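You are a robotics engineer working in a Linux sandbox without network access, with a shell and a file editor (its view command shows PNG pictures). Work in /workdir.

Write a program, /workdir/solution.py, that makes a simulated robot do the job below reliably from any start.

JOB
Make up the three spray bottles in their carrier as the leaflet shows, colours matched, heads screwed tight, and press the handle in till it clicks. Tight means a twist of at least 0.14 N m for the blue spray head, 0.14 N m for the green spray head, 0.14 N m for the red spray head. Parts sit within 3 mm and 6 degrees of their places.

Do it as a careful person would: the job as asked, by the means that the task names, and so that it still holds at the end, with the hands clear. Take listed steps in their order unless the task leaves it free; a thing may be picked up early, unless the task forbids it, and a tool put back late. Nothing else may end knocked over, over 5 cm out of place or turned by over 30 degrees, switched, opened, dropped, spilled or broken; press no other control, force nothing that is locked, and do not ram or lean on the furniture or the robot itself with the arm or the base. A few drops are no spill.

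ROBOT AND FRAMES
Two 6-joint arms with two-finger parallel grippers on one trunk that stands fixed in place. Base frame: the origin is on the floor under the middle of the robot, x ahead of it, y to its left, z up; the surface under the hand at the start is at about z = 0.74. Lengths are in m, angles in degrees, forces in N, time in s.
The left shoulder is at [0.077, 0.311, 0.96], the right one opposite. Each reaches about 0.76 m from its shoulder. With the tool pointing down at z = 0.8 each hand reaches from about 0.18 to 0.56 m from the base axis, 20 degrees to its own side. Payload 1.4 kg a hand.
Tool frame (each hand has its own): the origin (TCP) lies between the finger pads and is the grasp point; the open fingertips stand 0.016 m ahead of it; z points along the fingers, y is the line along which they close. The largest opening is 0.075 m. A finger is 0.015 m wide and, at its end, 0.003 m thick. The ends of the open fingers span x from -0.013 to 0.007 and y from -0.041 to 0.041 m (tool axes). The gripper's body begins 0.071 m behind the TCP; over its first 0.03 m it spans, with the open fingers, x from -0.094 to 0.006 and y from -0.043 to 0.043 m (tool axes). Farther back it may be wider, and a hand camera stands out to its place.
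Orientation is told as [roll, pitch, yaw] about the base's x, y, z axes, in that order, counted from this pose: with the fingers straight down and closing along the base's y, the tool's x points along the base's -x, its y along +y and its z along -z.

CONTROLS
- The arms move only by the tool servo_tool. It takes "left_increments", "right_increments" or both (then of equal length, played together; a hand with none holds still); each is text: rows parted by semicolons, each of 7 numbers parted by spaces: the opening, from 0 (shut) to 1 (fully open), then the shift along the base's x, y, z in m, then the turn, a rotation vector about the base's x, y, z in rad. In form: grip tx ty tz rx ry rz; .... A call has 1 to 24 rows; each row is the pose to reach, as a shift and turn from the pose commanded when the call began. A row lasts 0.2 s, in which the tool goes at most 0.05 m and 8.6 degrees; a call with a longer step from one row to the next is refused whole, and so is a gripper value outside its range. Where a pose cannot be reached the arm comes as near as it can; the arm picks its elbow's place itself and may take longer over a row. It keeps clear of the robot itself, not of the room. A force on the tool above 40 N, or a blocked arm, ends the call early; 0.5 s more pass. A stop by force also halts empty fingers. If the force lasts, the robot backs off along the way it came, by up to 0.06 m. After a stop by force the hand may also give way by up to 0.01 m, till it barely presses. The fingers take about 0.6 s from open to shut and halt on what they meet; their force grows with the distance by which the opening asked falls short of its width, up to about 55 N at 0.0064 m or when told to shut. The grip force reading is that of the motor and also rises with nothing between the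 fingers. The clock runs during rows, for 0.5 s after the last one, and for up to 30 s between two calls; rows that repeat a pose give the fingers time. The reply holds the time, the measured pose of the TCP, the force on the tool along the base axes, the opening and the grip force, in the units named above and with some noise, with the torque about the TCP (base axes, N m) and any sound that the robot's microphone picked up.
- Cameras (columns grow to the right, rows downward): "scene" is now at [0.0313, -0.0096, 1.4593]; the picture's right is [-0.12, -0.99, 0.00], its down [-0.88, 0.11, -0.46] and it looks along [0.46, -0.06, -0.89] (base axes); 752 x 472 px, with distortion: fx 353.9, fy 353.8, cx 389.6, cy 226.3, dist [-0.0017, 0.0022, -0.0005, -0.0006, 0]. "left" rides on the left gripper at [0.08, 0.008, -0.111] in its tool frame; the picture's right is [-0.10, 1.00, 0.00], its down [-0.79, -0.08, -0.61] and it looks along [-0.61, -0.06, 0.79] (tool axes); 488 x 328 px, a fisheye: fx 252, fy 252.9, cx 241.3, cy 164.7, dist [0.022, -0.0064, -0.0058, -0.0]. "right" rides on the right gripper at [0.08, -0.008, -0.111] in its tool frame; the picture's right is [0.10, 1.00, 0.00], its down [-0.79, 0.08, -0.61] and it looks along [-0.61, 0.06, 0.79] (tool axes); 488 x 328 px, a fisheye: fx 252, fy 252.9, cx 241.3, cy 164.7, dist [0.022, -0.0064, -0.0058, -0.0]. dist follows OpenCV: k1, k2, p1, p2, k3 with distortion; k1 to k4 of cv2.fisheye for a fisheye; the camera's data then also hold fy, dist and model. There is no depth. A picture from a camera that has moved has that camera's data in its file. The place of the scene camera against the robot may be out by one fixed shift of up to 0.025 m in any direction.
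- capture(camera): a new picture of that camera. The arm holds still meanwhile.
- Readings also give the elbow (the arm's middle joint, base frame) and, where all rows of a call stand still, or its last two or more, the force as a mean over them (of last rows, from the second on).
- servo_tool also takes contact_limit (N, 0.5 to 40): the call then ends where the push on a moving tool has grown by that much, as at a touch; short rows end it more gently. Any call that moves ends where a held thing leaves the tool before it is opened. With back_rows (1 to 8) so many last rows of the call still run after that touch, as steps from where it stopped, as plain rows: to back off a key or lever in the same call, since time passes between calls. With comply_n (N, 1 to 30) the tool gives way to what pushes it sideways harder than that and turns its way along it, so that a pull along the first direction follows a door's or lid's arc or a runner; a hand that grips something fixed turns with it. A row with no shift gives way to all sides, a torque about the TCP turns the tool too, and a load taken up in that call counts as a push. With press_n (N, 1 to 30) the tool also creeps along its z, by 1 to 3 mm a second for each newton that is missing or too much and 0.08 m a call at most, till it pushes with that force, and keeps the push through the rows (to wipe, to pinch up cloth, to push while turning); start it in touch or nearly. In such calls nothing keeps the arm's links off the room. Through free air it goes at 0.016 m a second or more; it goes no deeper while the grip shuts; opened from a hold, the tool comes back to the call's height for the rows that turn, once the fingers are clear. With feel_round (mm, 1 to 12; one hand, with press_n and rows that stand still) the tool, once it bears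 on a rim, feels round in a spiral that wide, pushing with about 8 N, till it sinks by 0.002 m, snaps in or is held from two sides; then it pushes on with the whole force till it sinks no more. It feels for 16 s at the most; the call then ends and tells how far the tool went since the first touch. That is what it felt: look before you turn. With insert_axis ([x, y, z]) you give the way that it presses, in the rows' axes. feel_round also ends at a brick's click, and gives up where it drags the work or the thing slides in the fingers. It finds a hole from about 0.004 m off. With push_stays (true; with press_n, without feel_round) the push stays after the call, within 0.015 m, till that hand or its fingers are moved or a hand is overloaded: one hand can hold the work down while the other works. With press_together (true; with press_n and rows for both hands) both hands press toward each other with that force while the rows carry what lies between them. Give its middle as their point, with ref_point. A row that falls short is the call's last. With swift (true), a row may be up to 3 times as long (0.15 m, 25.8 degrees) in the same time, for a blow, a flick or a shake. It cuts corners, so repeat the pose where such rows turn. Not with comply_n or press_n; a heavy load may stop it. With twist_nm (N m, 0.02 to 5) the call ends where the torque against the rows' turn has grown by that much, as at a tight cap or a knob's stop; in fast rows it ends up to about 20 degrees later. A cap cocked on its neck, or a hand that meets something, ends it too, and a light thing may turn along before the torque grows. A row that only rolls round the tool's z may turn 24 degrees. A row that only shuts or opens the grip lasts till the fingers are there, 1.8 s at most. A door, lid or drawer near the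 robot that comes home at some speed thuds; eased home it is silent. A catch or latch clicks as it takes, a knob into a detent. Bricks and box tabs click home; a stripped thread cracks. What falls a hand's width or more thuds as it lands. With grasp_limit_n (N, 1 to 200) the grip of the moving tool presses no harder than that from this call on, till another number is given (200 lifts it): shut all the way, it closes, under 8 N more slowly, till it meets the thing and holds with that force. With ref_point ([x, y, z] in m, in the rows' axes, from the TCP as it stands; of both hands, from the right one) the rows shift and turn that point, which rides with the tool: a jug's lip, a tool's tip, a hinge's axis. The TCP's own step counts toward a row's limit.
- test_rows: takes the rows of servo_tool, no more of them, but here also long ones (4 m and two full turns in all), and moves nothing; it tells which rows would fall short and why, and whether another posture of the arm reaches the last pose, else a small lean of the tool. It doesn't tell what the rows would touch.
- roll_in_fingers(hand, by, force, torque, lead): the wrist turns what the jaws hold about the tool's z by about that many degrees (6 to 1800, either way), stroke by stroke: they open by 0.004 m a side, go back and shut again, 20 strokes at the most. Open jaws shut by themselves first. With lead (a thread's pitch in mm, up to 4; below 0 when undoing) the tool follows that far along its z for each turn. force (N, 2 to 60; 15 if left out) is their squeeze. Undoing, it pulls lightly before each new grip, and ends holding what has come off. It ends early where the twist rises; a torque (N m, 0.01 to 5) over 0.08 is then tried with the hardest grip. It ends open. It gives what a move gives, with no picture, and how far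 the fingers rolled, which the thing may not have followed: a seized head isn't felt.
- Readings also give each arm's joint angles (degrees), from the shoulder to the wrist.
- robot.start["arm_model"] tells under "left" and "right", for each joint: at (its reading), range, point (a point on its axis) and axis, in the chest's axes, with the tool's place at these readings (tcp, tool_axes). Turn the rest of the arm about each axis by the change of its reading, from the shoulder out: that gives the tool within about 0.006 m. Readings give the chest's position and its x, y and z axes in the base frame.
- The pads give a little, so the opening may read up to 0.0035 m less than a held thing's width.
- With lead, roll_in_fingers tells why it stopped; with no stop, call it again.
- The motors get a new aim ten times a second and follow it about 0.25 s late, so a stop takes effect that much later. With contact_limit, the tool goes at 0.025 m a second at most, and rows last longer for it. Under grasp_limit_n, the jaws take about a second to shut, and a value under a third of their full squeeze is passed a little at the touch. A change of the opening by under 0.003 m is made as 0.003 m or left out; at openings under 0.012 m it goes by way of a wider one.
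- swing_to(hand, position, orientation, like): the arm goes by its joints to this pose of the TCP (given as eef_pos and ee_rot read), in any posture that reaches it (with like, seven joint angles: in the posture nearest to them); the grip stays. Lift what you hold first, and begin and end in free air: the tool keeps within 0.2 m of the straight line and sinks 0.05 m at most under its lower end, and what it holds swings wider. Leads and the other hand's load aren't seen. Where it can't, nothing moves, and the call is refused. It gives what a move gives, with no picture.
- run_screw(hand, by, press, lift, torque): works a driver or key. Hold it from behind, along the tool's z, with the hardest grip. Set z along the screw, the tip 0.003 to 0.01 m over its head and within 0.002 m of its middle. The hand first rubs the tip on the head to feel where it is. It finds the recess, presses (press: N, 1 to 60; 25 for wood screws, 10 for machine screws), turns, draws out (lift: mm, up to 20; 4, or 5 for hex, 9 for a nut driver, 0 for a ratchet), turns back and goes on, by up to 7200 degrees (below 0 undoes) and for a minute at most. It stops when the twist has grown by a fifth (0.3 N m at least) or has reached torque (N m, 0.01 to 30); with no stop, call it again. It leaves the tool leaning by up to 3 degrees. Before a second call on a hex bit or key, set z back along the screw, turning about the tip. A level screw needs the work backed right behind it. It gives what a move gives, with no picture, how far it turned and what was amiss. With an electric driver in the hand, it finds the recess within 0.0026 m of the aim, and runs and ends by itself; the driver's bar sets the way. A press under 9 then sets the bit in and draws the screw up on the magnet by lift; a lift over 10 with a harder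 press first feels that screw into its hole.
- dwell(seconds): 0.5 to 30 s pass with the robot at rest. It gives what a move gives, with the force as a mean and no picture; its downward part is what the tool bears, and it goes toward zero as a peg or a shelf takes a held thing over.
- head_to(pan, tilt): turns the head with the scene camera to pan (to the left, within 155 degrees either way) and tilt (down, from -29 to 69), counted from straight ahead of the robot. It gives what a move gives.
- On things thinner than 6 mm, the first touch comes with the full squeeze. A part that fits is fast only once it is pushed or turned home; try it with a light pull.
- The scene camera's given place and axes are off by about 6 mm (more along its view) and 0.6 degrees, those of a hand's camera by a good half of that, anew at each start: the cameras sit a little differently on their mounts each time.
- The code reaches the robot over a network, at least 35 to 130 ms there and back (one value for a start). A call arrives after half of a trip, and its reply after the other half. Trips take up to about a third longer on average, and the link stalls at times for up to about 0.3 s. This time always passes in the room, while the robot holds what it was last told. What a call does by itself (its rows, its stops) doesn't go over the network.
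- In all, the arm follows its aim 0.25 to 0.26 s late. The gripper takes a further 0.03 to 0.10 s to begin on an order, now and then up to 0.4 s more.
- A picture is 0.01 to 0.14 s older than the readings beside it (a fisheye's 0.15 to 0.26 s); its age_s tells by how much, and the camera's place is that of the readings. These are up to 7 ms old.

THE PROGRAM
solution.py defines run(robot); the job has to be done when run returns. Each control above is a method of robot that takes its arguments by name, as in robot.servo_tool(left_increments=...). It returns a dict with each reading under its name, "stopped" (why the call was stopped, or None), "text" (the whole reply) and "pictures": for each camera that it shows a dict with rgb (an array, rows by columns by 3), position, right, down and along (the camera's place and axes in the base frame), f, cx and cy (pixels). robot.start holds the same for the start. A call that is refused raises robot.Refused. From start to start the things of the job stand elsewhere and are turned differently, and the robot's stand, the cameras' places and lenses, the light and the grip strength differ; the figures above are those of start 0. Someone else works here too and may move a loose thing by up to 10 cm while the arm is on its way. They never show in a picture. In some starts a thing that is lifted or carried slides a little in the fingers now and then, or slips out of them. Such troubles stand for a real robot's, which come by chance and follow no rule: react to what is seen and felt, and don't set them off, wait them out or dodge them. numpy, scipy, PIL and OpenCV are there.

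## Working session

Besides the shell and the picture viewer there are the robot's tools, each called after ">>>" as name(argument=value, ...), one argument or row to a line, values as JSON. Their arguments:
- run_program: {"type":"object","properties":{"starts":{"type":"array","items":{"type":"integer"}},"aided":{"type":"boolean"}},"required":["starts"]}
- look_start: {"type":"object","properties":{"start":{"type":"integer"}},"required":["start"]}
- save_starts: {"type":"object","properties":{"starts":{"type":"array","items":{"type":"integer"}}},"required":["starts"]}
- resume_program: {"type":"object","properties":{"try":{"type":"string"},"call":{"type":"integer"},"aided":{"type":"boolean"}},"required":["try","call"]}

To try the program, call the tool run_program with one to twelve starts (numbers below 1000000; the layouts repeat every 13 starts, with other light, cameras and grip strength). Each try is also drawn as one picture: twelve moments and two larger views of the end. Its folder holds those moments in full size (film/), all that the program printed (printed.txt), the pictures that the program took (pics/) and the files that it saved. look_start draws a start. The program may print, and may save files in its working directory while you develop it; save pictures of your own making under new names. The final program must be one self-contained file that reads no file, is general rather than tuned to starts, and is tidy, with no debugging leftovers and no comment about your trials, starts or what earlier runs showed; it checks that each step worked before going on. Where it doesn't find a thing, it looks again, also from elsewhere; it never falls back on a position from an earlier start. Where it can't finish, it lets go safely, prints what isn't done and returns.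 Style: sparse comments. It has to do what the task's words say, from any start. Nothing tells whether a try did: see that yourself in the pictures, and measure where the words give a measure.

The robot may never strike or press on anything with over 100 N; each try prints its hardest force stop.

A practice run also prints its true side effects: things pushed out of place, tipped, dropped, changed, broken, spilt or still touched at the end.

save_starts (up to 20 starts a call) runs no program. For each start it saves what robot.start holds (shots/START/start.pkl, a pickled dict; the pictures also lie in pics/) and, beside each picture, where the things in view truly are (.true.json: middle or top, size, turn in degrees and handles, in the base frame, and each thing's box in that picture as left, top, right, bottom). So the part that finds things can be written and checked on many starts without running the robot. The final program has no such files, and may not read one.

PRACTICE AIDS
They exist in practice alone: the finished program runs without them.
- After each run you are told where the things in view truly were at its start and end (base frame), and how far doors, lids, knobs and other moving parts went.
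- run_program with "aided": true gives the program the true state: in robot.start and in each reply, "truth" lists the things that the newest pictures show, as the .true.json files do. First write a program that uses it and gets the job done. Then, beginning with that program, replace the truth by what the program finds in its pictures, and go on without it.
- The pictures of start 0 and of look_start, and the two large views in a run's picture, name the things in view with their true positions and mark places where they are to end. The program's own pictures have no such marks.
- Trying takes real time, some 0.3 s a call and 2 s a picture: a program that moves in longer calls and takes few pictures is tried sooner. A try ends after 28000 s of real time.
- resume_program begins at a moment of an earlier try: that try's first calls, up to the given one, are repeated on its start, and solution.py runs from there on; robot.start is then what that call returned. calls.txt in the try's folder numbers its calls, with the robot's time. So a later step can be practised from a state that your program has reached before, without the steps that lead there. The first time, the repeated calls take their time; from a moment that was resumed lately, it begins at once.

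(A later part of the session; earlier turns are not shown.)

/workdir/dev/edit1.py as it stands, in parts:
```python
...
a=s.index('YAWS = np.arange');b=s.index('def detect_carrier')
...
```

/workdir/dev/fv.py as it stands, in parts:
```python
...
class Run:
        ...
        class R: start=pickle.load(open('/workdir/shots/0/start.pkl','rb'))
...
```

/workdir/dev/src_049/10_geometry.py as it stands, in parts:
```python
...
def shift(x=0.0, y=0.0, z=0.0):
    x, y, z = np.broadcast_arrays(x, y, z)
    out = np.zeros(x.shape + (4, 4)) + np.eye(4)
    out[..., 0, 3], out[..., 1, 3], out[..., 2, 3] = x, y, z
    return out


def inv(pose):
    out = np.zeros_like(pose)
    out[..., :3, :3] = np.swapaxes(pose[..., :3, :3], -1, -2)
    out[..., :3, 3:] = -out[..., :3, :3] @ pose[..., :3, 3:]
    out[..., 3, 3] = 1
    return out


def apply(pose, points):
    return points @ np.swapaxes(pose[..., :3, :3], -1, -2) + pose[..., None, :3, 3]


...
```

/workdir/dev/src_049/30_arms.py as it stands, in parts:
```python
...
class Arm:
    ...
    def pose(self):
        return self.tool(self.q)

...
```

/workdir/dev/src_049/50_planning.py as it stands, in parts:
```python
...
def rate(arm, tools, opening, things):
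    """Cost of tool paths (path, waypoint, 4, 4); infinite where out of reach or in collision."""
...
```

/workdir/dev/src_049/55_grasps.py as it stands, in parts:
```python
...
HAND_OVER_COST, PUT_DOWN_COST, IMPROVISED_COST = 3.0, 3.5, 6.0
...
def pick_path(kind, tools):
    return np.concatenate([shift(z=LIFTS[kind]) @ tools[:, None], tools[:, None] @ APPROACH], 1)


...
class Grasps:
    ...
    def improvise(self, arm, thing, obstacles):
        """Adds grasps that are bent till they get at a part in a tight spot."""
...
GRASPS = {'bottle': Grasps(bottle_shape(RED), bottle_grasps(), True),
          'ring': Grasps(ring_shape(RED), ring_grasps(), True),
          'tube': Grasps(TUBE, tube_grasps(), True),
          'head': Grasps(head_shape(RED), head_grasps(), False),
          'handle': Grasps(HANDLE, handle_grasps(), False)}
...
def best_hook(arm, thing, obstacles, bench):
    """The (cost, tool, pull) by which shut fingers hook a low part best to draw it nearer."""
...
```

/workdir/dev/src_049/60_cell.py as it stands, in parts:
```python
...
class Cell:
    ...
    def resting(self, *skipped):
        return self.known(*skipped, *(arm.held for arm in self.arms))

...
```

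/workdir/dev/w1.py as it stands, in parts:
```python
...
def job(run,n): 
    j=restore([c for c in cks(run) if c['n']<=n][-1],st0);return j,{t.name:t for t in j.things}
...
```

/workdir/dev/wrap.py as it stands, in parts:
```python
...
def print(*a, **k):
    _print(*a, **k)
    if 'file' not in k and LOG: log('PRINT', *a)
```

```bash
cd /workdir/dev; cat src/55_grasps.py
```

```text
# ---------------------------------------------------------------- grasps, hand-overs and regrasps

APPROACH = shift(z=[0, -.015, -.03, -.05])
SPINS = rz(np.arange(0, 360, 10))
LIFTS = {'bottle': .05, 'ring': .04, 'tube': .06, 'head': .04, 'handle': .045}
HAND_OVER_COST, PUT_DOWN_COST, IMPROVISED_COST = 3.0, 3.5, 6.0
DRAG = .05
DRAG_RANGE = ([-.05, -.015, -.015, -45, 0, -110], [.02, .015, .03, 45, 80, 110])  # fingertip's place and tool's turn
# The poses in which a part may be put down on the way.
STATIONS = {'bottle': SPINS, 'ring': np.r_[SPINS, SPINS @ OTHER_FACE],
            'tube': (shift(z=.008) @ SPINS[::3, None] @ ry(86) @ shift(z=-.07) @ SPINS[::3]).reshape(-1, 4, 4),
            'handle': (shift(z=.009) @ SPINS[::3, None] @ rx(89) @ shift(z=-.12) @ SPINS[::18]).reshape(-1, 4, 4),
            'head': np.concatenate([shift(z=z) @ SPINS[::3] @ rx(roll)
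                                    for z, roll in ((0, 0), (.017, 98), (.017, -98))])}


def pick_path(kind, tools):
    return np.concatenate([shift(z=LIFTS[kind]) @ tools[:, None], tools[:, None] @ APPROACH], 1)


def pinch(x, z, tilt, depth):
    """The tool across y at a point of a part (mm), which lies depth mm ahead of the TCP."""
    return shift(x * MM, 0, z * MM) @ ry(-tilt) @ DOWN @ shift(z=-depth * MM)


def rim_pinch(floor, tilt):
    """A pinch on a low round rim, with the fingertips' lowest corner at floor."""
    return pinch(0, floor + 7 * abs(math.cos(tilt * DEG)) + 7 * abs(math.sin(tilt * DEG)), tilt, 9)


# Each grasp: the tool's pose on the part, the width, the gap for each finger, a cost, and whether it is firm.
def bottle_grasps():
    for tilt in range(-130, 131, 10):
        yield pinch(0, 121, tilt, 4), 25, 8, abs(tilt) / 150, True
    for z, tilt in product((40, 74), (*range(45, 136, 15), *range(-135, -44, 15))):
        yield pinch(0, z, tilt, 0), 52, 8, .8 + abs(abs(tilt) - 90) / 150, True


def ring_grasps():
    for face in (np.eye(4), OTHER_FACE):
        for tilt in range(-80, 81, 10):
            yield face @ rim_pinch(2.5, tilt), 39, 6, abs(tilt) / 100, True
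        for side, roll, tilt in product((-1, 1), (-10, 0, 10), range(-40, 41, 10)):
            wall = shift(0, side * .0165, .005) @ rx(roll) @ shift(z=-.005)
            yield face @ wall @ rim_pinch(3 + abs(roll) / 8, tilt), 7, 5.5, .5 + abs(roll) / 20, False


def tube_grasps():
    for tilt in range(-80, 81, 10):
        yield rim_pinch(127.5, tilt), 12, 9, abs(tilt) / 150, True
    for z, tilt in product((65, 100), (*range(45, 136, 15), *range(-135, -44, 15))):
        yield pinch(0, z, tilt, 12), 6, 9, .5 + abs(abs(tilt) - 90) / 150, False


def head_grasps():
    for flip, tilt in product((0, 180), range(-120, 121, 10)):
        yield shift(-.005) @ rz(flip) @ pinch(0, 53, tilt, 4), 24, 8, abs(tilt) / 200, True
    for spin, tilt in product(SPINS, range(-135, 136, 15)):
        yield spin @ rim_pinch(3, tilt), 33, 5.5, .3, True
    for spin, tilt in product(SPINS, range(-180, 180, 15)):
        yield spin @ pinch(0, 11, tilt, 11), 33, 3.6, 1.5, False
    for roll, tilt, (depth, gap) in product((-90, 90), range(-180, 180, 10), ((8, 6), (12, 4))):
        yield shift(.046, 0, .0563) @ rx(roll) @ pinch(0, 0, tilt, depth), 17.5, gap, depth / 5, False
        yield shift(z=.0335) @ rx(roll) @ pinch(0, 0, tilt, depth - 2), 67, 4, depth / 4, False
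    for tilt in range(-180, 180, 15):
        for along in (0, -.006):
            yield shift(.0375, 0, .0115) @ ry(-26.6) @ shift(z=along) @ rz(90) @ pinch(0, 0, tilt, 9), 5, 6, 3, False
        for x, z, width in ((39, 8, 11.5), (-23, 57, 22), (30, 57, 19.5)):
            yield pinch(x, z, tilt, 9), width, 6, 2.5, False


def handle_grasps():
    for flip, x, roll, tilt in product((0, 180), (0, -22, 22), range(-90, 91, 15), range(-90, 91, 15)):
        cost = (abs(roll) + abs(tilt)) / 200 + abs(x) / 20
        yield rz(flip) @ shift(z=.21) @ rx(roll) @ pinch(x, 0, tilt, 3), 21, 8, cost, True
    for spin, z, tilt in product(SPINS[::2], (120, 155, 183), (60, 75, 90, 105, -70, -90, -110)):
        yield spin @ pinch(0, z, tilt, 7), 14, 8, .6, True


class Grasps:
    """The ways to hold a kind of part."""

    def __init__(self, shape, options, round_part):
        poses, width, gap, cost, firm = map(np.array, zip(*options))
        width, opening = width * MM, (width + 2 * gap) * MM
        part = [Thing('part', 'part', shape, pose=np.eye(4))]
        free = clearance(moved(poses[:, None] @ APPROACH, hand_balls(opening)[:, None]), part).min(1)
        good = np.flatnonzero((free > .002) & (clearance(moved(poses, hand_balls(width)), part) > -.002))
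        self.spins = SPINS if round_part else SPINS[:1]
        self.poses, self.closed = np.zeros((2, 0, 4, 4))
        self.width = self.opening = self.cost = self.firm = np.zeros(0, bool)
        self.add(*(values[good] for values in (poses, poses, width, opening, cost + np.exp(-free / .002) * 2, firm)))

    def add(self, poses, closed, *values):
        """closed is the tool's pose on the part once the pads have turned the part square to themselves."""
        self.poses, self.closed = (np.r_[old, (self.spins @ new[:, None]).reshape(-1, 4, 4)]
                                   for old, new in ((self.poses, poses), (self.closed, closed)))
        self.width, self.opening, self.cost, self.firm = (
            np.r_[old, np.repeat(new, len(self.spins))]
            for old, new in zip((self.width, self.opening, self.cost, self.firm), values))

    def bent(self, index, bend):
        """Poses, closed poses and openings of grasps that are shifted and skewed; each bend lies within -1 to 1."""
        along, across, back, pitch, roll, yaw, wider = bend.T
        width, tip = self.width[index], shift(z=.011)
        skew = np.minimum(42, .3 / width)
        closed = self.poses[index] @ tip @ shift(along * .003, 0, back * .002 - .001) @ ry(pitch * 10)
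        poses = closed @ rx(roll * skew) @ rz(yaw * skew) @ shift(y=across * .003)
        return poses @ inv(tip), closed @ inv(tip), np.minimum(self.opening[index] + .002 + wider * .007, FULL_OPENING)

    def improvise(self, arm, thing, obstacles):
        """Adds grasps that are bent till they get at a part in a tight spot."""
        rng = np.random.default_rng(len(self.poses))
        floors, others = split_floors(obstacles)
        usual = np.flatnonzero(self.cost < IMPROVISED_COST)
        share = self.width[usual] ** -2
        index = usual.repeat(np.maximum(1, (4000 * share / share.sum()).astype(int)))
        bend = rng.uniform(-1, 1, (len(index), 7))
        for _ in range(8):
            poses, closed, opening = self.bent(index, bend)
            q = arm.solve(pick_path(thing.kind, thing.pose @ poses))
            room = np.minimum((arm.freedom(q).min(1) - 2) * MM, .008)
            near = np.flatnonzero(room > -.006)
            for part in np.split(near, range(150, len(near), 150)) if len(near) else ():
                balls = arm.balls(q[part], opening[part, None])
                room[part] = np.min([room[part], clearance(balls, others, .01).min(1),
                                     3 * clearance(balls, floors, .004).min(1),
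                                     2 * clearance(balls[:, 1:], [thing], .005).min(1) - .002], 0)
            order = np.argsort(.0004 * norm(bend) - room)
            best = order[np.sort(np.unique(index[order], return_index=True)[1])[:40]]
            good = best[room[best] > .0012][:4]
            found = poses[good], closed[good], self.width[index[good]], opening[good]
            steps = rng.normal(size=(len(best), 14, 7)) * .35 * (np.arange(14) > 0)[:, None]
            index, bend = index[best].repeat(14), np.clip(bend[best, None] + steps, -1, 1).reshape(-1, 7)
        self.add(*found, np.full(len(good), IMPROVISED_COST), np.zeros(len(good), bool))


GRASPS = {'bottle': Grasps(bottle_shape(RED), bottle_grasps(), True),
          'ring': Grasps(ring_shape(RED), ring_grasps(), True),
          'tube': Grasps(TUBE, tube_grasps(), True),
          'head': Grasps(head_shape(RED), head_grasps(), False),
          'handle': Grasps(HANDLE, handle_grasps(), False)}
NO_WAY = (np.inf, None)


def cheapest(cost, count):
    order = np.argsort(cost)[:count]
    return order[np.isfinite(cost[order])]


def best_of(*options):
    return min(options, key=lambda option: option[0])


def best_hook(arm, thing, obstacles, bench):
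    """The (cost, tool, pull) by which shut fingers hook a low part best to draw it nearer."""
    inward, solids, best = bearing(arm.base - thing.centre), split_floors(obstacles)[1], NO_WAY
    for askew in range(-60, 61, 15):
        way = rz(inward + askew)
        steps = shift(*np.outer(way[:3, 0], np.linspace(0, DRAG, 6)))
        room = clearance(moved(steps @ thing.pose, skin_balls(thing)), solids, .008)
        toll = (room[0] - room.min()) * 500 + (askew / 40) ** 2
        if toll < best[0] and apply(inv(bench) @ steps[-1], thing.centre)[0, 0] > -.21:
            ahead, aside, up, yaw, tilt, roll = RANDOM.uniform(*DRAG_RANGE, (40000, 6)).T
            tips = thing.centre + apply(way, np.c_[ahead, aside, up])
            tools = shift(*tips.T) @ rz(inward + 180 + yaw) @ ry(-tilt) @ DOWN @ rz(roll) @ shift(z=-.016)
            tools = tools[arm.freedom(arm.solve(tools)) > 2.5][:4000]
            tools = tools[abs(clearance(moved(tools, hand_balls(0)), [thing]) - .002) < .002]
            hook = -clearance(moved(steps[1:3, None] @ tools, hand_balls(0)[:2 * len(FINGER)]), [thing]).min(0)
            some = cheapest(np.where(hook > .0015, -hook, np.inf), 60)
            paths = np.concatenate([shift(z=[.04, .02]), steps]) @ tools[some, None]
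            cost = toll + rate(arm, paths, 0, obstacles) / 2 - np.minimum(hook[some], .008) * 600
            best = best_of(best, *((cost[i], tools[some[i]], way[:3, 0] * DRAG) for i in cheapest(cost, 1)))
    return best


class Plan:
    """Chooses hands and grasps that take a part along one of its entry paths (path, waypoint, 4, 4)."""

    def __init__(self, cell, thing, entries=np.zeros((0, 1, 4, 4)), tolls=0):
        self.cell, self.thing, self.entries, self.tolls = cell, thing, entries, tolls
        self.grasps, self.obstacles = GRASPS[thing.kind], cell.resting(thing)
        self.solids = split_floors(self.obstacles)[1]
        self.placing, self.direct_costs = {}, {}
        spins = len(self.grasps.spins)
        for arm in cell.arms:
            costs = [(self.path_costs(arm, self.grasps.poses[i], i, entries) + tolls).min(initial=np.inf)
                     if self.grasps.firm[i] else np.inf for i in range(0, len(self.grasps.poses), spins)]
            self.placing[arm] = np.repeat(costs, spins)

    def path_costs(self, arm, grip, index, paths):
        tools = paths[:, ::-1] @ grip
        tools = np.concatenate([tools, tools[:, :1] @ APPROACH[2]], 1)
        return rate(arm, tools, self.grasps.opening[index], self.obstacles)

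    def pick_costs(self, arm, pose, indices=slice(None)):
        tools = pick_path(self.thing.kind, pose @ self.grasps.poses[indices])
        return rate(arm, tools, self.grasps.opening[indices], self.obstacles) + self.grasps.cost[indices]

    def alike(self, index):
        poses, width = self.grasps.poses, self.grasps.width
        return (norm(poses[:, :3, 2] - poses[index, :3, 2]) < .45) & (width == width[index])

    def pick(self, pose, deep=False):
        """The cheapest (cost, arm, grasp) to take the part where it rests; deep allows one more step on the way."""
        costs = {arm: self.pick_costs(arm, pose) + self.cell.grudges(self.thing, arm) for arm in self.cell.arms}
        totals = {arm: cost + self.placing[arm] for arm, cost in costs.items()}
        best = best_of(*((total.min(), arm, total.argmin()) for arm, total in totals.items()))
        for _, (arm, cost) in product(range(4), costs.items()):
            index = cost.argmin()
            if cost[index] < best[0] and not (deep and best[0] < np.inf):
                onward = self.onward(arm, self.grasps.closed[index], index, best[0] - cost[index], deep)
                best = best_of(best, (cost[index] + onward[0], arm, index))
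                cost[self.alike(index)] = np.inf
        return best

    def onward(self, arm, grip, index, limit=np.inf, deep=False):
        """The cheapest (cost, action, details) for a part in a hand; dearer ways than limit are not sought."""
        best, taker, width = NO_WAY, self.cell.other(arm), self.grasps.width[index]
        if self.grasps.firm[index] and len(self.entries):
            cost = self.path_costs(arm, grip, index, self.entries) + self.tolls
            best = (cost.min(), 'insert', self.entries[cost.argmin()])
        if min(limit, best[0]) > HAND_OVER_COST + 1:
            best = best_of(best, self.hand_over(arm, grip, width, self.placing[taker]))
        if min(limit, best[0]) > PUT_DOWN_COST + (2 if self.thing.colour in COLOURS else 9):
            best = best_of(best, self.put_down(arm, grip, index, self.direct_cost, 24))
        if deep and best[0] == np.inf:
            best = self.put_down(arm, grip, index, lambda rest: self.pick(rest)[0], 5)
        values = np.zeros(len(self.grasps.poses))
        for _ in range(6 if deep and best[0] == np.inf else 0):
            cost, *relay = self.hand_over(arm, grip, width, values)
            if cost < best[0]:
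                best = best_of(best, (cost + self.onward(taker, self.grasps.poses[relay[2]], relay[2])[0], *relay))
                values[self.alike(relay[2])] = np.inf
        return best

    def free_places(self, arm, count=4):
        """Places on the board that have room and lie well for an arm, with a cost for each."""
        places = apply(self.cell.bench, grid(np.arange(-.21, .03, .02), np.arange(-.34, .35, .02), [0]).T)
        room = clearance(np.c_[places + [0, 0, .004], np.zeros(len(places))][:, None], self.solids, .11)
        cost = (.11 - room) * 12 + abs(norm((places - arm.base)[:, :2]) - .38) * 6
        cost[room < .04] = np.inf
        for _ in range(count):
            best = cost.argmin()
            if cost[best] < np.inf:
                yield places[best], cost[best]
                cost[norm(places - places[best]) < .08] = np.inf

    def put_down(self, arm, grip, index, cost_from, count, height=0):
        """The cheapest way on by a rest on the board; cost_from rates a resting pose, count of them at most."""
        stations, options, best = STATIONS[self.thing.kind], [], NO_WAY
        for place, toll in self.free_places(arm):
            paths = shift(z=[height + .04, height]) @ (shift(*place) @ stations)[:, None]
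            room = clearance(moved(paths, skin_balls(self.thing)), self.solids).min(1)
            costs = np.where(room > .012, self.path_costs(arm, grip, index, paths) + toll + PUT_DOWN_COST, np.inf)
            options += [(costs[i], paths[i]) for i in cheapest(costs, 1 if len(self.grasps.spins) > 1 else count // 2)]
        for cost, path in sorted(options, key=lambda option: option[0])[:count]:
            if cost + 1 < best[0]:
                best = best_of(best, (cost + cost_from(path[-1]), 'put down', path))
        return best

    def direct_cost(self, pose):
        if pose.tobytes() not in self.direct_costs:
            able = {arm: np.flatnonzero(np.isfinite(cost)) for arm, cost in self.placing.items()}
            self.direct_costs[pose.tobytes()] = min(
                (self.pick_costs(arm, pose, some) + self.placing[arm][some]).min(initial=np.inf)
                for arm, some in able.items())
        return self.direct_costs[pose.tobytes()]

    def hands_apart(self, grip, width, indices):
        """Cost of taking the part by these grasps from a hand that holds it by grip."""
        grasps = self.grasps
        taking = moved(grasps.poses[indices, None] @ APPROACH[[0, 2]], hand_balls(grasps.opening[indices])[:, None])
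        gap = separation(taking, moved(grip, hand_balls(width))).min(1)
        free = np.flatnonzero(gap > .003)
        leaving = moved(grip @ APPROACH[[0, 2]], hand_balls(width + .012)).reshape(-1, 4)
        holding = moved(grasps.poses[indices[free]], hand_balls(grasps.width[indices[free]]))
        gap[free] = np.minimum(gap[free], separation(holding, leaving))
        return np.where(gap > .003, 3 * np.exp(-np.maximum(gap, 0) / .005), np.inf)

    def hand_over(self, giver, grip, width, values):
        """The cheapest way on by the other hand, given what each of its grasps will cost from there on."""
        taker, grasps = self.cell.other(giver), self.grasps
        value = values + grasps.cost + self.cell.grudges(self.thing, taker)
        indices = cheapest(value, 700)
        cost = value[indices] + self.hands_apart(grip, width, indices)
        indices, cost = indices[cheapest(cost, 150)], cost[cheapest(cost, 150)]
        meetings, ease = self.meetings(giver)
        meeting, lot = np.zeros((len(indices), 3), int), np.zeros((len(indices), 3))
        for i, index in enumerate(indices):
            freedom = taker.freedom(taker.solve(meetings @ (inv(grip) @ grasps.poses[index])))
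            total = np.where(freedom > 6, ease + 1.5 * np.exp(-np.maximum(freedom, 0) / 12), np.inf)
            meeting[i] = np.argsort(total)[[0, 3, 12]]
            lot[i] = cost[i] + total[meeting[i]] + HAND_OVER_COST
        best = NO_WAY
        for flat in cheapest(lot.ravel(), 60):
            if lot.flat[flat] < best[0]:
                index, tool = indices[flat // 3], meetings[meeting.flat[flat]]
                total = lot.flat[flat] + self.meeting_cost(giver, tool, grip, width, index)
                best = best_of(best, (total, 'hand over', tool, index))
        return best

    def meetings(self, giver):
        """Tool poses over the board, between the arms, in which the giver may offer a part."""
        places = grid((.3, .36, .42, .48), (-.07, 0, .07), (.9, .96, 1.02)).T
        room = clearance(np.c_[places, np.zeros(len(places))][:, None], self.obstacles, .12)
        short = np.maximum(-.22 - apply(inv(self.cell.bench), places)[:, 0], 0)
        cost = (.12 - room) * 30 + short * 20 + places @ [4, 0, 4] + abs(places[:, 1]) * 3
        chosen = np.argsort(cost)[[0, 1, 3, 6]]
        which, yaw, tilt, roll = grid(chosen, range(-60, 61, 15), range(0, 106, 15), range(-105, 106, 15))
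        place = places[which.astype(int)]
        tools = shift(*place.T) @ rz(bearing(place - giver.base) + yaw) @ ry(-tilt) @ DOWN @ rz(roll)
        freedom = giver.freedom(giver.solve(tools))
        good = freedom > 8
        return tools[good], 1.5 * np.exp(-freedom[good] / 12) + cost[which.astype(int)][good] - cost.min()

    def meeting_cost(self, giver, tool, grip, width, index):
        taker, opening = self.cell.other(giver), self.grasps.opening[index]
        leaving, taking = tool @ APPROACH, tool @ inv(grip) @ self.grasps.poses[index] @ APPROACH
        cost = (rate(giver, leaving[None], width + .012, self.obstacles)[0]
                + rate(taker, taking[None], opening, self.obstacles)[0])
        if cost < np.inf:
            one, two = giver.balls(giver.solve(tool), width), taker.balls(taker.solve(taking[0]), opening)
            gap = min(separation(one[len(HAND):], two), separation(two[len(HAND):], one),
                      clearance(moved(tool @ inv(grip), skin_balls(self.thing)), self.obstacles))
            cost += 0 if gap > .028 else np.inf
        return cost
```

```bash
cd /workdir/dev; export OMP_NUM_THREADS=1; Z=2.5 python fv.py 049_start61 433 446 462 478; for d in 049_start74 048_start48 047_start48 046_start48 042_start48; do echo == $d; grep -A0 "drag R\|pick R blue head\|pick L blue head\|hand_over.*" ../runs/$d/log.txt | grep -i "blue head" | head; grep -B3 "drag R blue\|pick R blue head" ../runs/$d/log.txt | grep "sight 0" ; done
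```

```text
== 049_start74
 467  899.7  drag R blue head ()
 484  952.3  drag R blue head ()
 501  997.6  pick R blue head 1090 ()
== 048_start48
== 047_start48
== 046_start48
 441  936.8  drag R blue head ()
 759 1653.3  drag R blue head ()
 774 1693.4  drag R blue head ()
 787 1729.3  pick R blue head 1098 ()
== 042_start48
 721 1526.2  pick R blue head 1096 ()
```

View /workdir/v/a.png

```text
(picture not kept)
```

```bash
cd /workdir/dev; cat src/30_arms.py | sed -n 1,181p; sed -n 1,200p src/20_shapes.py | grep -n "def head_shape" -A16; grep -n "def rate" -A22 src/50_planning.py
```

```text
# ---------------------------------------------------------------- arms

JOINT_LOW = np.array([-148, -88, 2, -88, 2, -118.])
JOINT_HIGH = np.array([173, 118, 175, 88, 178, 118.])
UPPER_ARM, FOREARM, ELBOW_BEND = .264, math.hypot(.245, .06), math.atan2(.06, .245)
WRIST_TO_TCP = shift(.044, 0, .1663)
LINK_MASSES = ((1, 1.4, (0, 0, .132)), (2, 1.0, (.1225, 0, .03)), (3, .45, (0, 0, -.037)),
               (4, .4, (0, 0, -.02)), (5, .75, (-.036, 0, -.0863)))
SAG = np.array([0, .032, -.007, .381, .206, 0])  # degrees per N m that the readings miss
STIFFNESS = np.array([280, 280, 280, 14, 12, 12.]) * DEG
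PLAY = np.array([.115, .03, 0, 0, 0, 0])
LEAD = PLAY + [.04, .12, .1, .27, .3, .29]  # how far a moving joint trails its aim
FULL_OPENING = .075


def finger_balls():
    balls = []
    for z, low, high, thick, count in ((14.5, -6, 7, 3, 3), (10, -9.5, 7.5, 3.6, 4), (5, -13, 8, 4.4, 4),
                                       (0, -17, 8, 5, 5), (-6, -23, 8, 6.5, 5), (-13, -29, 9, 9, 5),
                                       (-21, -37, 9, 11.5, 5), (-30, -47, 10, 16, 4), (-41, -60, 10, 22, 4),
                                       (-53, -82, 10, 29, 4), (-64, -98, 10, 33, 4)):
        balls += [(x, thick / 2, z, thick / 2) for x in np.linspace(low + thick / 2, high - thick / 2, count)]
    return np.array(balls) * MM


FINGER = finger_balls()
PALM = np.array([(x, y, -80, 18) for x in (-82, -58, -32, -7) for y in (-31, 0, 31)]
                + [(-44, 0, z, 36) for z in (-105, -135, -165, -190)]
                + [(20, 0, -90, 12), (40, 0, -100, 12), (60, 0, -110, 13), (89, 0, -122, 18)]
                + [(89 + x, y, z - 122, 10) for x, z in ((1, 9), (9, -1), (-1, -9), (-9, 1)) for y in (-13, 13)]) * MM
LINK_BALLS = {3: np.array([(0, 0, 0, 45), (0, 0, -40, 42), (42, 0, -74, 36), (35, 0, -30, 36)]) * MM,
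              2: np.array([(x, 0, 60 * min(1, x / 60), 42) for x in (0, 40, 80, 120, 160, 200)]) * MM,
              1: np.array([(0, 0, z, 45) for z in (60, 110, 160, 210)]) * MM}


HAND = np.vstack([FINGER, FINGER * [1, -1, 1, 1], PALM])
JAW_SIDE = np.r_[np.ones(len(FINGER)), -np.ones(len(FINGER)), np.zeros(len(PALM))]


def hand_balls(opening):
    """Balls (x, y, z, radius) that fill the gripper."""
    return HAND + np.asarray(opening)[..., None, None] * JAW_SIDE[:, None] * [0, .5, 0, 0]


def moved(pose, balls):
    centres = apply(pose, balls[..., :3])
    return np.concatenate([centres, np.broadcast_to(balls[..., 3:], centres.shape[:-1] + (1,))], -1)


def read_pose(reply, side):
    pose = shift(*reply[side + '_eef_pos'])
    pose[:3, :3] = Rotation.from_euler('xyz', reply[side + '_ee_rot'], degrees=True).as_matrix()
    return pose @ DOWN


def picture_pose(picture):
    pose = shift(*picture['position'])
    pose[:3, :3] = Rotation.from_matrix(np.c_[picture['right'], picture['down'], picture['along']]).as_matrix()
    return pose


class Arm:
    """Kinematics of one arm. Joint values are the true ones unless they are called readings."""

    ERRORS = np.r_[.3, .5, .5, 4, 4, 4, np.full(3, .02), spread(5, .4)]

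    def __init__(self, side, start):
        self.side, self.sign = side, 1 if side == 'right' else -1
        self.base = np.array([.06, -.3 * self.sign, .96])
        self.errors = np.zeros(15)  # joint offsets, shift of the base, camera mount
        self.given_mount = inv(read_pose(start, side)) @ picture_pose(start['pictures'][side])
        self.command = read_pose(start, side)
        self.opening = start[side + '_opening']
        self.jaws = self.opening
        self.held, self.hold = None, None  # the thing in the fingers and its pose in the tool's frame
        self.grasp, self.mishaps = None, 0
        self.lag = np.zeros(6)
        self.way = np.zeros(6)
        self.refused = []  # joint values at which the controller would not go on
        self.play = np.zeros(6)
        self.readings = self.solve(self.command, self.base)
        self.update(start)

    def update(self, reply):
        readings = self.solve(read_pose(reply, self.side), self.base)
        self.play = np.clip(self.play + self.readings - readings, -PLAY, PLAY)
        self.readings = readings
        self.opening = reply[self.side + '_opening']
        self.force = np.array(reply.get(self.side + '_mean force', reply[self.side + '_force']))
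        self.torque = np.array(reply[self.side + '_ft_torque'])

    def anchor(self):
        """Takes the pose at which the free arm has come to rest as the measure of its command."""
        self.lag = LEAD * self.way
        self.command = self.links(self.readings + self.play + self.lag, self.base)[5]

    def links(self, q, base=None):
        q = np.moveaxis(q, -1, 0)
        steps = (shift(*(self.base + self.errors[6:9] if base is None else base)) @ rz(self.sign * q[0]),
                 shift(.02) @ ry(q[1]), shift(z=UPPER_ARM) @ ry(q[2] - 90), shift(.245, 0, .06) @ ry(q[3] - 90),
                 shift(z=-.074) @ rx(-self.sign * (q[4] - 90)), rz(-self.sign * q[5]) @ DOWN @ WRIST_TO_TCP)
        frames = [steps[0]]
        for step in steps[1:]:
            frames.append(frames[-1] @ step)
        return frames

    def tool(self, q):
        return self.links(q)[5]

    def solve(self, pose, base=None):
        """Joint values for tool poses; not a number where the arm is too short."""
        wrist = pose @ inv(WRIST_TO_TCP)
        place = wrist[..., :3, 3] - (self.base + self.errors[6:9] if base is None else base)
        heading = bearing(place)
        m = rz(-heading) @ wrist @ DOWN
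        pitch = np.arctan2(m[..., 0, 2], m[..., 2, 2])
        out = np.hypot(place[..., 0], place[..., 1]) - .02 + .074 * np.sin(pitch)
        up = place[..., 2] + .074 * np.cos(pitch)
        with np.errstate(invalid='ignore'):
            elbow = np.arccos((out ** 2 + up ** 2 - UPPER_ARM ** 2 - FOREARM ** 2) / (2 * UPPER_ARM * FOREARM))
        q1 = np.arctan2(out, up) - np.arctan2(FOREARM * np.sin(elbow), UPPER_ARM + FOREARM * np.cos(elbow))
        q2 = elbow + ELBOW_BEND
        q4 = math.pi / 2 + self.sign * np.arcsin(np.clip(m[..., 1, 2], -1, 1))
        q5 = -self.sign * np.arctan2(m[..., 1, 0], m[..., 1, 1])
        return np.stack([self.sign * heading * DEG, q1, q2, pitch + math.pi - q1 - q2, q4, q5], -1) / DEG

    def freedom(self, q):
        """Degrees left to the nearest joint limit, awkward wrist, straight elbow or tight fold."""
        readings = q - self.errors[:6]
        low = np.maximum(JOINT_LOW, [-75, -48, 27, -88, 15, -118])
        high = np.minimum(JOINT_HIGH, [100, 118, 175, 88, 165, 118])
        out = UPPER_ARM * np.sin(q[..., 1] * DEG) + FOREARM * np.sin((q[..., 1] + q[..., 2]) * DEG - ELBOW_BEND)
        to_limit = np.minimum(readings - low, high - readings).min(-1)
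        return np.nan_to_num(np.minimum(to_limit, (out - .06) / .003), nan=-99)

    def axes(self, q):
        frames = self.links(q)
        ways = [frames[0][:3, 2] * self.sign, frames[1][:3, 1], frames[2][:3, 1], frames[3][:3, 1],
                frames[4][:3, 0] * -self.sign, frames[5][:3, 2] * self.sign]
        return np.array(ways), np.array([frames[i][:3, 3] for i in (0, 1, 2, 3, 4, 4)]), frames

    def levers(self, q, point):
        """Joint torques for each unit of force and of torque at a point of the tool."""
        ways, places, frames = self.axes(q)
        return np.c_[np.cross(ways, apply(frames[5], point) - places), ways]

    def sag(self, q):
        ways, places, frames = self.axes(q)
        torque = np.zeros(6)
        for link, mass, centre in LINK_MASSES:
            lever = apply(frames[link], np.array(centre)) - places
            torque += 9.81 * mass * (lever[:, 0] * ways[:, 1] - lever[:, 1] * ways[:, 0]) * (np.arange(6) <= link)
        return SAG * torque

    def readings_for(self, q):
        return q - self.errors[:6] - self.sag(q - self.errors[:6])

    @property
    def q(self):
        return self.readings + self.play + self.errors[:6] + self.sag(self.readings)

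    @property
    def pose(self):
        return self.tool(self.q)

    @property
    def mount(self):
        return self.given_mount @ pose_of(self.errors[9:])

    def balls(self, q, opening):
        frames = self.links(q)
        return np.concatenate([moved(frames[5], hand_balls(opening))]
                              + [moved(frames[link], balls) for link, balls in LINK_BALLS.items()], -2)


def padded(balls):
    """An arm's balls with the room that the controller keeps round its links."""
    rank = np.arange(balls.shape[-2]) - len(HAND)
    return balls + np.outer((rank >= 0) & (rank < sum(map(len, LINK_BALLS.values()))), [0, 0, 0, .018])
97:def head_shape(colour):
98-    """The nozzle points along x; the origin is the middle of the collar's rim."""
99-    waist = (12, 32.4)
100-    return Shape((colour, lathe((17.2, 0), (17.2, 16.6), waist)),
101-                 (colour, np.r_[lathe(waist), slab((-20.9, 47.1, 18.6), (20.6, 47.4, 15.9), (-5, 47, 24.8))]),
102-                 (colour, loft((-30.8, 52, 65.7, 18.4, 4.1), (-19.6, 45.3, 66.8, 23.5, 4.7), (-3.4, 41.5, 67, 24.6, 9),
103-                               (40.7, 47.4, 66.4, 17.7, 5.5))),
104-                 (WHITE, loft((40.7, 47.6, 65.1, 16.8, 3.5), (51.4, 47.6, 65.1, 16.8, 3.5))),
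105-                 (WHITE, slab((20.9, 47, 11.5), (33.4, 47, 11.5), (28.8, 22, 11.5), (35.9, 22, 11.5))),
106-                 (WHITE, slab((28.8, 22, 11.5), (35.9, 22, 11.5), (40.3, 2, 11.5), (43.3, 4, 11.5))))
107-
108-
109-OTHER_FACE = shift(z=.011) @ rx(180)
110-TUBE = Shape(*tube_pieces())
111-HANDLE = Shape((DARK, lathe((7.1, 0), (7.1, 205))),
112-               (DARK, lathe((9.3, -41.5), (10.8, -39.5), (10.8, 39.5), (9.3, 41.5))[:, ::-1] + [0, 0, 210]))
113-WELLS = {colour: rz(angle) @ shift(.058, 0, .005) for colour, angle in ((RED, -30), (GREEN, -150), (BLUE, 90))}
97:def rate(arm, tools, opening, things):
98-    """Cost of tool paths (path, waypoint, 4, 4); infinite where out of reach or in collision."""
99-    good, q = np.arange(len(tools)), np.zeros(tools.shape[:2] + (6,))
100-    freedom, gap = np.full(len(tools), 99.0), np.full(len(tools), .02)
101-    for step in range(tools.shape[1]):
102-        q[good, step] = arm.solve(tools[good, step])
103-        freedom[good] = np.minimum(freedom[good], arm.freedom(q[good, step]))
104-        good = good[freedom[good] > 2.5]
105-    good = good[(abs(np.diff(q[good], axis=1)) < 60).all((1, 2))]
106-    opening = np.broadcast_to(opening, len(tools))
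107-    floors, others = split_floors(things)
108-    for step in range(tools.shape[1]):
109-        for part in np.split(good, range(500, len(good), 500)) if len(good) else ():
110-            balls = arm.balls(q[part, step], opening[part])
111-            gap[part] = np.min([gap[part], clearance(balls, others, .02), 4 * clearance(balls, floors, .005)], 0)
112-        good = good[gap[good] > .001]
113-    cost = np.full(len(tools), np.inf)
114-    cost[good] = 4 * np.exp(-gap[good] / .004) + 1.5 * np.exp(-freedom[good] / 8)
115-    return cost
116-
117-
118-def viewpoints(arm, target, distances):
119-    """Joint values from which the hand's camera looks at a point, past the fingertips."""
```

```bash
cd /workdir/dev; export OMP_NUM_THREADS=1; cat > /tmp/c.py <<'E'
from w1 import *
import pickle
from fv import Run
np.set_printoptions(precision=3,suppress=True,linewidth=200)
for run,n,m in (('049_start61',423,433),('049_start74',460,470),('046_start48',435,444)):
    j,by=job(run,n);R=Run(run)
    f=[f for f in R.F if f['who']=='confirm' and f['guesses'][0][0]=='blue head'][0]
    t=by['blue head'];t.pose=f['guesses'][0][2];a=j.arms[1]
    print(run,f['n'],'centre',t.centre,'bench',apply(inv(j.bench),t.centre),'err',a.errors[:9]);print(t.pose[:3])
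    print(' truth',[x for x in R.st['truth'] if 'head' in x['name']] if 'truth' in R.st else None)
    for k in ('red head','green head'): print(k,by[k].centre); by[k].pose=None
    G=GRASPS['head']
    for rep in range(3):
        n0=len(G.poses);t0=time.time();G.improvise(a,t,j.resting(t))
        idx=np.arange(n0,len(G.poses))
        tools=pick_path('head',t.pose@G.poses[idx]);c=rate(a,tools,G.opening[idx],j.resting(t))
        print('  improvised',G.width[idx]*1e3,c,'t',time.time()-t0)
    idx=np.flatnonzero(G.cost<IMPROVISED_COST);c=rate(a,pick_path('head',t.pose@G.poses[idx]),G.opening[idx],j.resting(t));print('  usual',np.isfinite(c).sum())
    h=best_hook(a,t,j.resting(t),j.bench);print('  hook',h[0],h[2] if len(h)>2 else None, (inv(t.pose)@h[1]@shift(z=.016))[:3,3] if len(h)>2 else None)
E
python /tmp/c.py 2>&1 | cut -c1-600; sed -n 120,173p src/20_shapes.py
```

```text
Traceback (most recent call last):
  File "/tmp/c.py", line 1, in <module>
    from w1 import *
ModuleNotFoundError: No module named 'w1'
FIXTURES = {
    'board': [(BEIGE, box((-260, 260), (-390, 390), (-9, 0)))],
    'tube stand': [(WHITE, box((-25, 25), (165, 340), (0, 45)))],
    'handle stand': [(WHITE, box((-49, 41), (-265, -175), (0, 30)))],
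    'rack': [(WHITE, box((-185, -115), (-365, -145), (0, 8)))]
    + [(WHITE, lathe((10.5, 8), (10.5, 20), at=(-150, y), sides=12)) for y in (-330, -255, -180)],
    'leaflet': [(UNKNOWN, slab((68, 0, 420), (165, 266, 420), (175, 266, 420), (200, 0, 420)) + [0, 30, 0])]}
FEEDER = Shape((DARK, box((-39, 69), (-60, 60), (-9, 66))), (WHITE, box((-66, 25), (-38, 38), (66, 67))), step=6)
BENCH = Shape(*(piece for pieces in FIXTURES.values() for piece in pieces), step=6)
SURROUNDINGS = {
    'table': box((-1000, 1000), (-1500, 1500), (-200, -9)),
    'wall': box((350, 900), (-1500, 1500), (-9, 900)),
    'cloth': lathe((80, -9), (80, -3), (50, 30), at=(30, -520), sides=8),
    'left clutter': box((-250, 200), (620, 1500), (-9, 60)),
    'right clutter': box((-250, 200), (-1500, -620), (-9, 60)),
    'left leaflet': slab((60, 0, 800), (160, 300, 800), (300, 300, 800), (300, 0, 800)) + [0, 1080, 0],
    'right leaflet': slab((60, 0, 800), (160, 300, 800), (300, 300, 800), (300, 0, 800)) - [0, 1080, 0]}
FLOORS = ('board', 'table')
TUBE_PLACES = [shift(0, y, .005) for y in (.19, .25, .31)]
HANDLE_PLACE = shift(-.005, -.22, .005) @ rz(90)
FEEDER_PLACE = shift(.04, .5)
TRUNK = Shape((UNKNOWN, lathe((50, 700), (50, 1380), sides=8)),
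              (UNKNOWN, box((-200, 175), (-400, 400), (700, 903))), step=500)


class Thing:
    def __init__(self, name, kind, shape, colour=None, pose=None):
        self.name, self.kind, self.shape, self.colour, self.pose = name, kind, shape, colour, pose
        self.seat, self.riders = None, []
        self.rested, self.lost = [], []  # the poses from which it was taken, and those at which it was lost
        self.refuted = np.zeros((0, 3))  # places at which a close look did not bear it out
        self.drags, self.turned, self.stalls, self.tight = 0, 0, 0, False

    @property
    def centre(self):
        return apply(self.pose, self.shape.centre)[0]

    @property
    def load(self):
        """All that rides on it."""
        return [thing for rider in self.riders for thing in (rider, *rider.load)]

    def lose(self):
        while self.riders:
            self.riders[0].lose()
        if self.seat:
            self.seat.riders.remove(self)
        self.lost.append(self.pose)
        self.pose = self.seat = None

    def move(self, pose):
        for rider in self.riders:
            rider.move(pose @ inv(self.pose) @ rider.pose)
        self.pose = pose
```

```bash
cd /workdir/dev; export OMP_NUM_THREADS=1; PYTHONPATH=. python /tmp/c.py 2>&1 | cut -c1-700
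```

```text
Traceback (most recent call last):
  File "/tmp/c.py", line 1, in <module>
    from w1 import *
  File "/workdir/dev/w1.py", line 1, in <module>
    from st import *
  File "/workdir/dev/st.py", line 1, in <module>
    from fv import *
  File "/workdir/dev/fv.py", line 1, in <module>
    from dv import *
  File "/workdir/dev/dv.py", line 2, in <module>
    from sol import *
  File "/workdir/dev/sol.py", line 10, in <module>
    import cv2
ModuleNotFoundError: No module named 'cv2'
```

```bash
cd /workdir/runs/049_start74; n=$(grep -n "===== advance blue head" log.txt | head -1 | cut -d: -f1); sed -n "$n,+100p" log.txt | grep -v "fit sight\|fit locate\|look R\|refresh\|pick (inf" | cut -c1-150
```

```text
 460  882.8  ===== advance blue head blue bottle
 462  888.1  locate blue head
 467  899.7   sight 0.57/183 at [ 798.4 -265.1  765. ] lean 94
 467  899.7  drag R blue head ()
 468  917.8   set_jaws (R,0) open 0.0
 470  920.7   fit confirm blue head 0.64/283 [ 0.2  2.9 -0.9  0.4  0.5 -1. ]
 471  922.7   slide R miss [ 1.7  1.8  0.2  0.1 -0.1  0.1] F [-3.4  0.2  0.7] 
 472  923.9   slide R miss [-1.8  0.9 -4.4  0.   0.6  0.1] F [ 1.5  0.  -0.8] 
 473  925.1   slide R miss [ 1.2 -0.4  2.6  0.  -0.3  0.1] F [-3.4  0.5  0.7] 
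 474  926.3   slide R miss [ 0.  -0.1 -0.3  0.  -0.   0.1] F [ 2.5 -0.4 -0.7] 
 475  928.4   slide R miss [ 0.3 -0.1  1.5  0.2  0.2 -0.2] F [-3.1  0.2  0.5] CL
 476  931.7   slide R miss [ 1.8  2.6  3.1  0.6 -0.9  0. ] F [2.6 0.3 0.7] CL
 477  933.7   slide R miss [-3.4 -0.5 -6.1 -0.4  1.2  0.1] F [ 0.9 -0.1 -0.7] 
 477  933.7  ===== advance blue head blue bottle
 479  937.9  locate blue head
 484  952.3   sight 0.78/199 at [ 773.3 -277.8  771.3] lean 103
 484  952.3  drag R blue head ()
 485  963.5   set_jaws (R,0) open 0.0
 487  966.7   fit confirm blue head 0.76/284 [0.1 1.2 0.1 0.4 0.  0.1]
 488  968.7   slide R miss [-1.   0.5 -0.6  0.3  0.5 -0.1] F [-0.2 -0.   0.5] 
 489  970.0   slide R miss [-1.   0.3 -0.7 -0.   0.1 -0. ] F [-0.2  0.3 -0.1] 
 490  971.2   slide R miss [ 1.9 -0.5  1.1 -0.1 -0.5  0. ] F [-3.4  0.5  1. ] 
 491  972.4   slide R miss [-0.1 -0.2 -2.2  0.1  0.2  0.1] F [ 2.6 -0.  -0.6] 
 492  974.6   slide R miss [ 0.3 -1.  -0.4 -0.5  0.1  0. ] F [-0.5 -0.3  0.6] CL
 493  978.0   slide R miss [-1.7  0.4 -1.   0.   0.1  0.2] F [ 2.3 -0.5 -1.1] CL
 494  980.0   slide R miss [ 0.7 -0.7  2.4 -0.  -0.1 -0.1] F [ 1.9 -0.  -0.5] 
 494  980.0  ===== advance blue head blue bottle
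 496  984.0  locate blue head
 501  997.6   sight 0.75/200 at [ 771.7 -277.2  771.7] lean 103
 501  997.6  pick (10.4,R,1090) w5 t141{}
 501  997.6  pick R blue head 1090 ()
 503 1005.6    fit confirm blue head 0.69/320 [ 0.   1.  -0.4  0.2 -0.2 -0.1]
 504 1009.0    slide R miss [-0.6 -0.8  2.1 -0.  -0.1  0.1] F [-3.2  0.3  0.4] CL
 505 1010.2    slide R miss [ 0.3  0.6  0.  -0.   0.1  0. ] F [-1.9 -0.3  0.8] 
 506 1012.0    set_jaws (R,0,40) open 7.0
 506 1012.0   close_in (R,blue head) w5 t141 open 7.0
 507 1014.5   slide R miss [-0.9 -0.5 -4.7 -0.   0.6 -0.3] F [ 1.   0.  -1.2]  part [-0.7 -0.6 -4.9]
 508 1014.5   fit measure_hold blue head 0.56/107 [-0.2  0.5  0.4 -0.3  0.1  0.3]
 508 1014.5   fit measure_hold blue head 0.55/107 [ -2.5   1.1 -13.1  -1.6  17.9   1.2]
 508 1014.5   fit measure_hold blue head 0.40/120 [  5.4   0.6  10.9   6.6 -17.9  -2.8]
 508 1014.5   fit measure_hold blue head 0.52/76 [  2.7   3.1 -20.2  -7.1  17.4   2.2]
 508 1014.5   fit measure_hold blue head 0.13/119 [10.2  0.8 10.5  7.8 -8.1 -7.8]
 508 1014.5  ===== advance blue head blue bottle
 508 1014.5  hand_over R 18
 512 1027.4   look L [-10.  12.   8.]
 513 1027.4   fit measure_hold blue head 0.65/246 [ 0.1  4.3 -0.2 -3.2  0.   3.1]
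 515 1029.9    fit confirm blue head 0.74/361 [ 0.4  2.8 -2.   0.3 -0.5  0.9]
 516 1031.3    slide L miss [ 0.3 -0.1  0.6  0.1 -0.3 -0.2] F [-0.2  0.2  0.2] 
 517 1034.4    slide L miss [-0.1 -0.1 -0.2 -0.3  0.1  0. ] F [-0.1  0.6  0.5] CL
 518 1036.4    set_jaws (L,0,40) open 24.4
 518 1036.4   close_in (L,blue head) w24 t80 open 24.4
 518 1036.4   let_go R 0.021
 519 1037.7    set_jaws (R,0.021) open 20.6
 520 1040.0    withdraw R [ -1.3  -1.8 -50.5   0.1  -0.3  -0.3] F [ 0.8  1.  -0.7]
 522 1044.4   fit measure_hold blue head 0.75/93 [ 1.7 -0.1 -0.4 -0.3  0.7  0.6]
 522 1044.4  ===== advance blue head blue bottle
 522 1044.4  insert L blue bottle
 528 1060.1   fit measure_hold blue head 0.62/337 [-0.6  2.1  0.4  0.9 -0.7  1.2] | blue bottle 0.58/224 [-1.1  2.9 -0.3 -0.2  0.1 -0.1]
 528 1060.1   fit measure_hold blue head 0.62/337 [-3.5  6.6 -6.5 15.7  9.3  1.6] | blue bottle 0.57/225 [-1.2  2.9 -0.3 -0.2  0.1 -0.1]
 528 1060.1   fit measure_hold blue head 0.63/337 [  3.2  -3.9   5.4 -14.  -10.7   0.7] | blue bottle 0.58/225 [-1.2  2.9 -0.3 -0.2  0.1 -0.1]
 528 1060.1   fit measure_hold blue head 0.23/339 [-0.6  2.2 -9.8 14.9  5.   1. ] | blue bottle 0.58/227 [-1.   2.5 -0.3 -0.3  0.1 -0.1]
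 528 1060.1   fit measure_hold blue head 0.21/372 [  7.2 -11.    0.8  -3.5  -1.5   1. ] | blue bottle 0.57/223 [-1.4  2.3 -0.4 -0.2  0.1 -0.1]
 529 1062.9   slide L miss [ 0.5 -0.9 -0.4  0.   0.1 -0.3] F [-0.7  0.3  0.1]  part [ 0.4 -0.9 -0.4]
 530 1064.1   slide L miss [-0.6 -0.1 -0.8 -0.   0.1  0. ] F [ 1.  -0.6 -0.3]  part [-0.7 -0.1 -0.9]
 531 1065.3   slide L miss [ 0.5 -0.2  1.8 -0.1 -0.3 -0. ] F [-0.2 -0.  -0. ]  part [ 0.7 -0.3  1.8]
 532 1066.5   slide L miss [-0.6  0.1 -0.  -0.   0.1 -0. ] F [ 0.  -0.1  0.3]  part [-0.8  0.1 -0.1]
```

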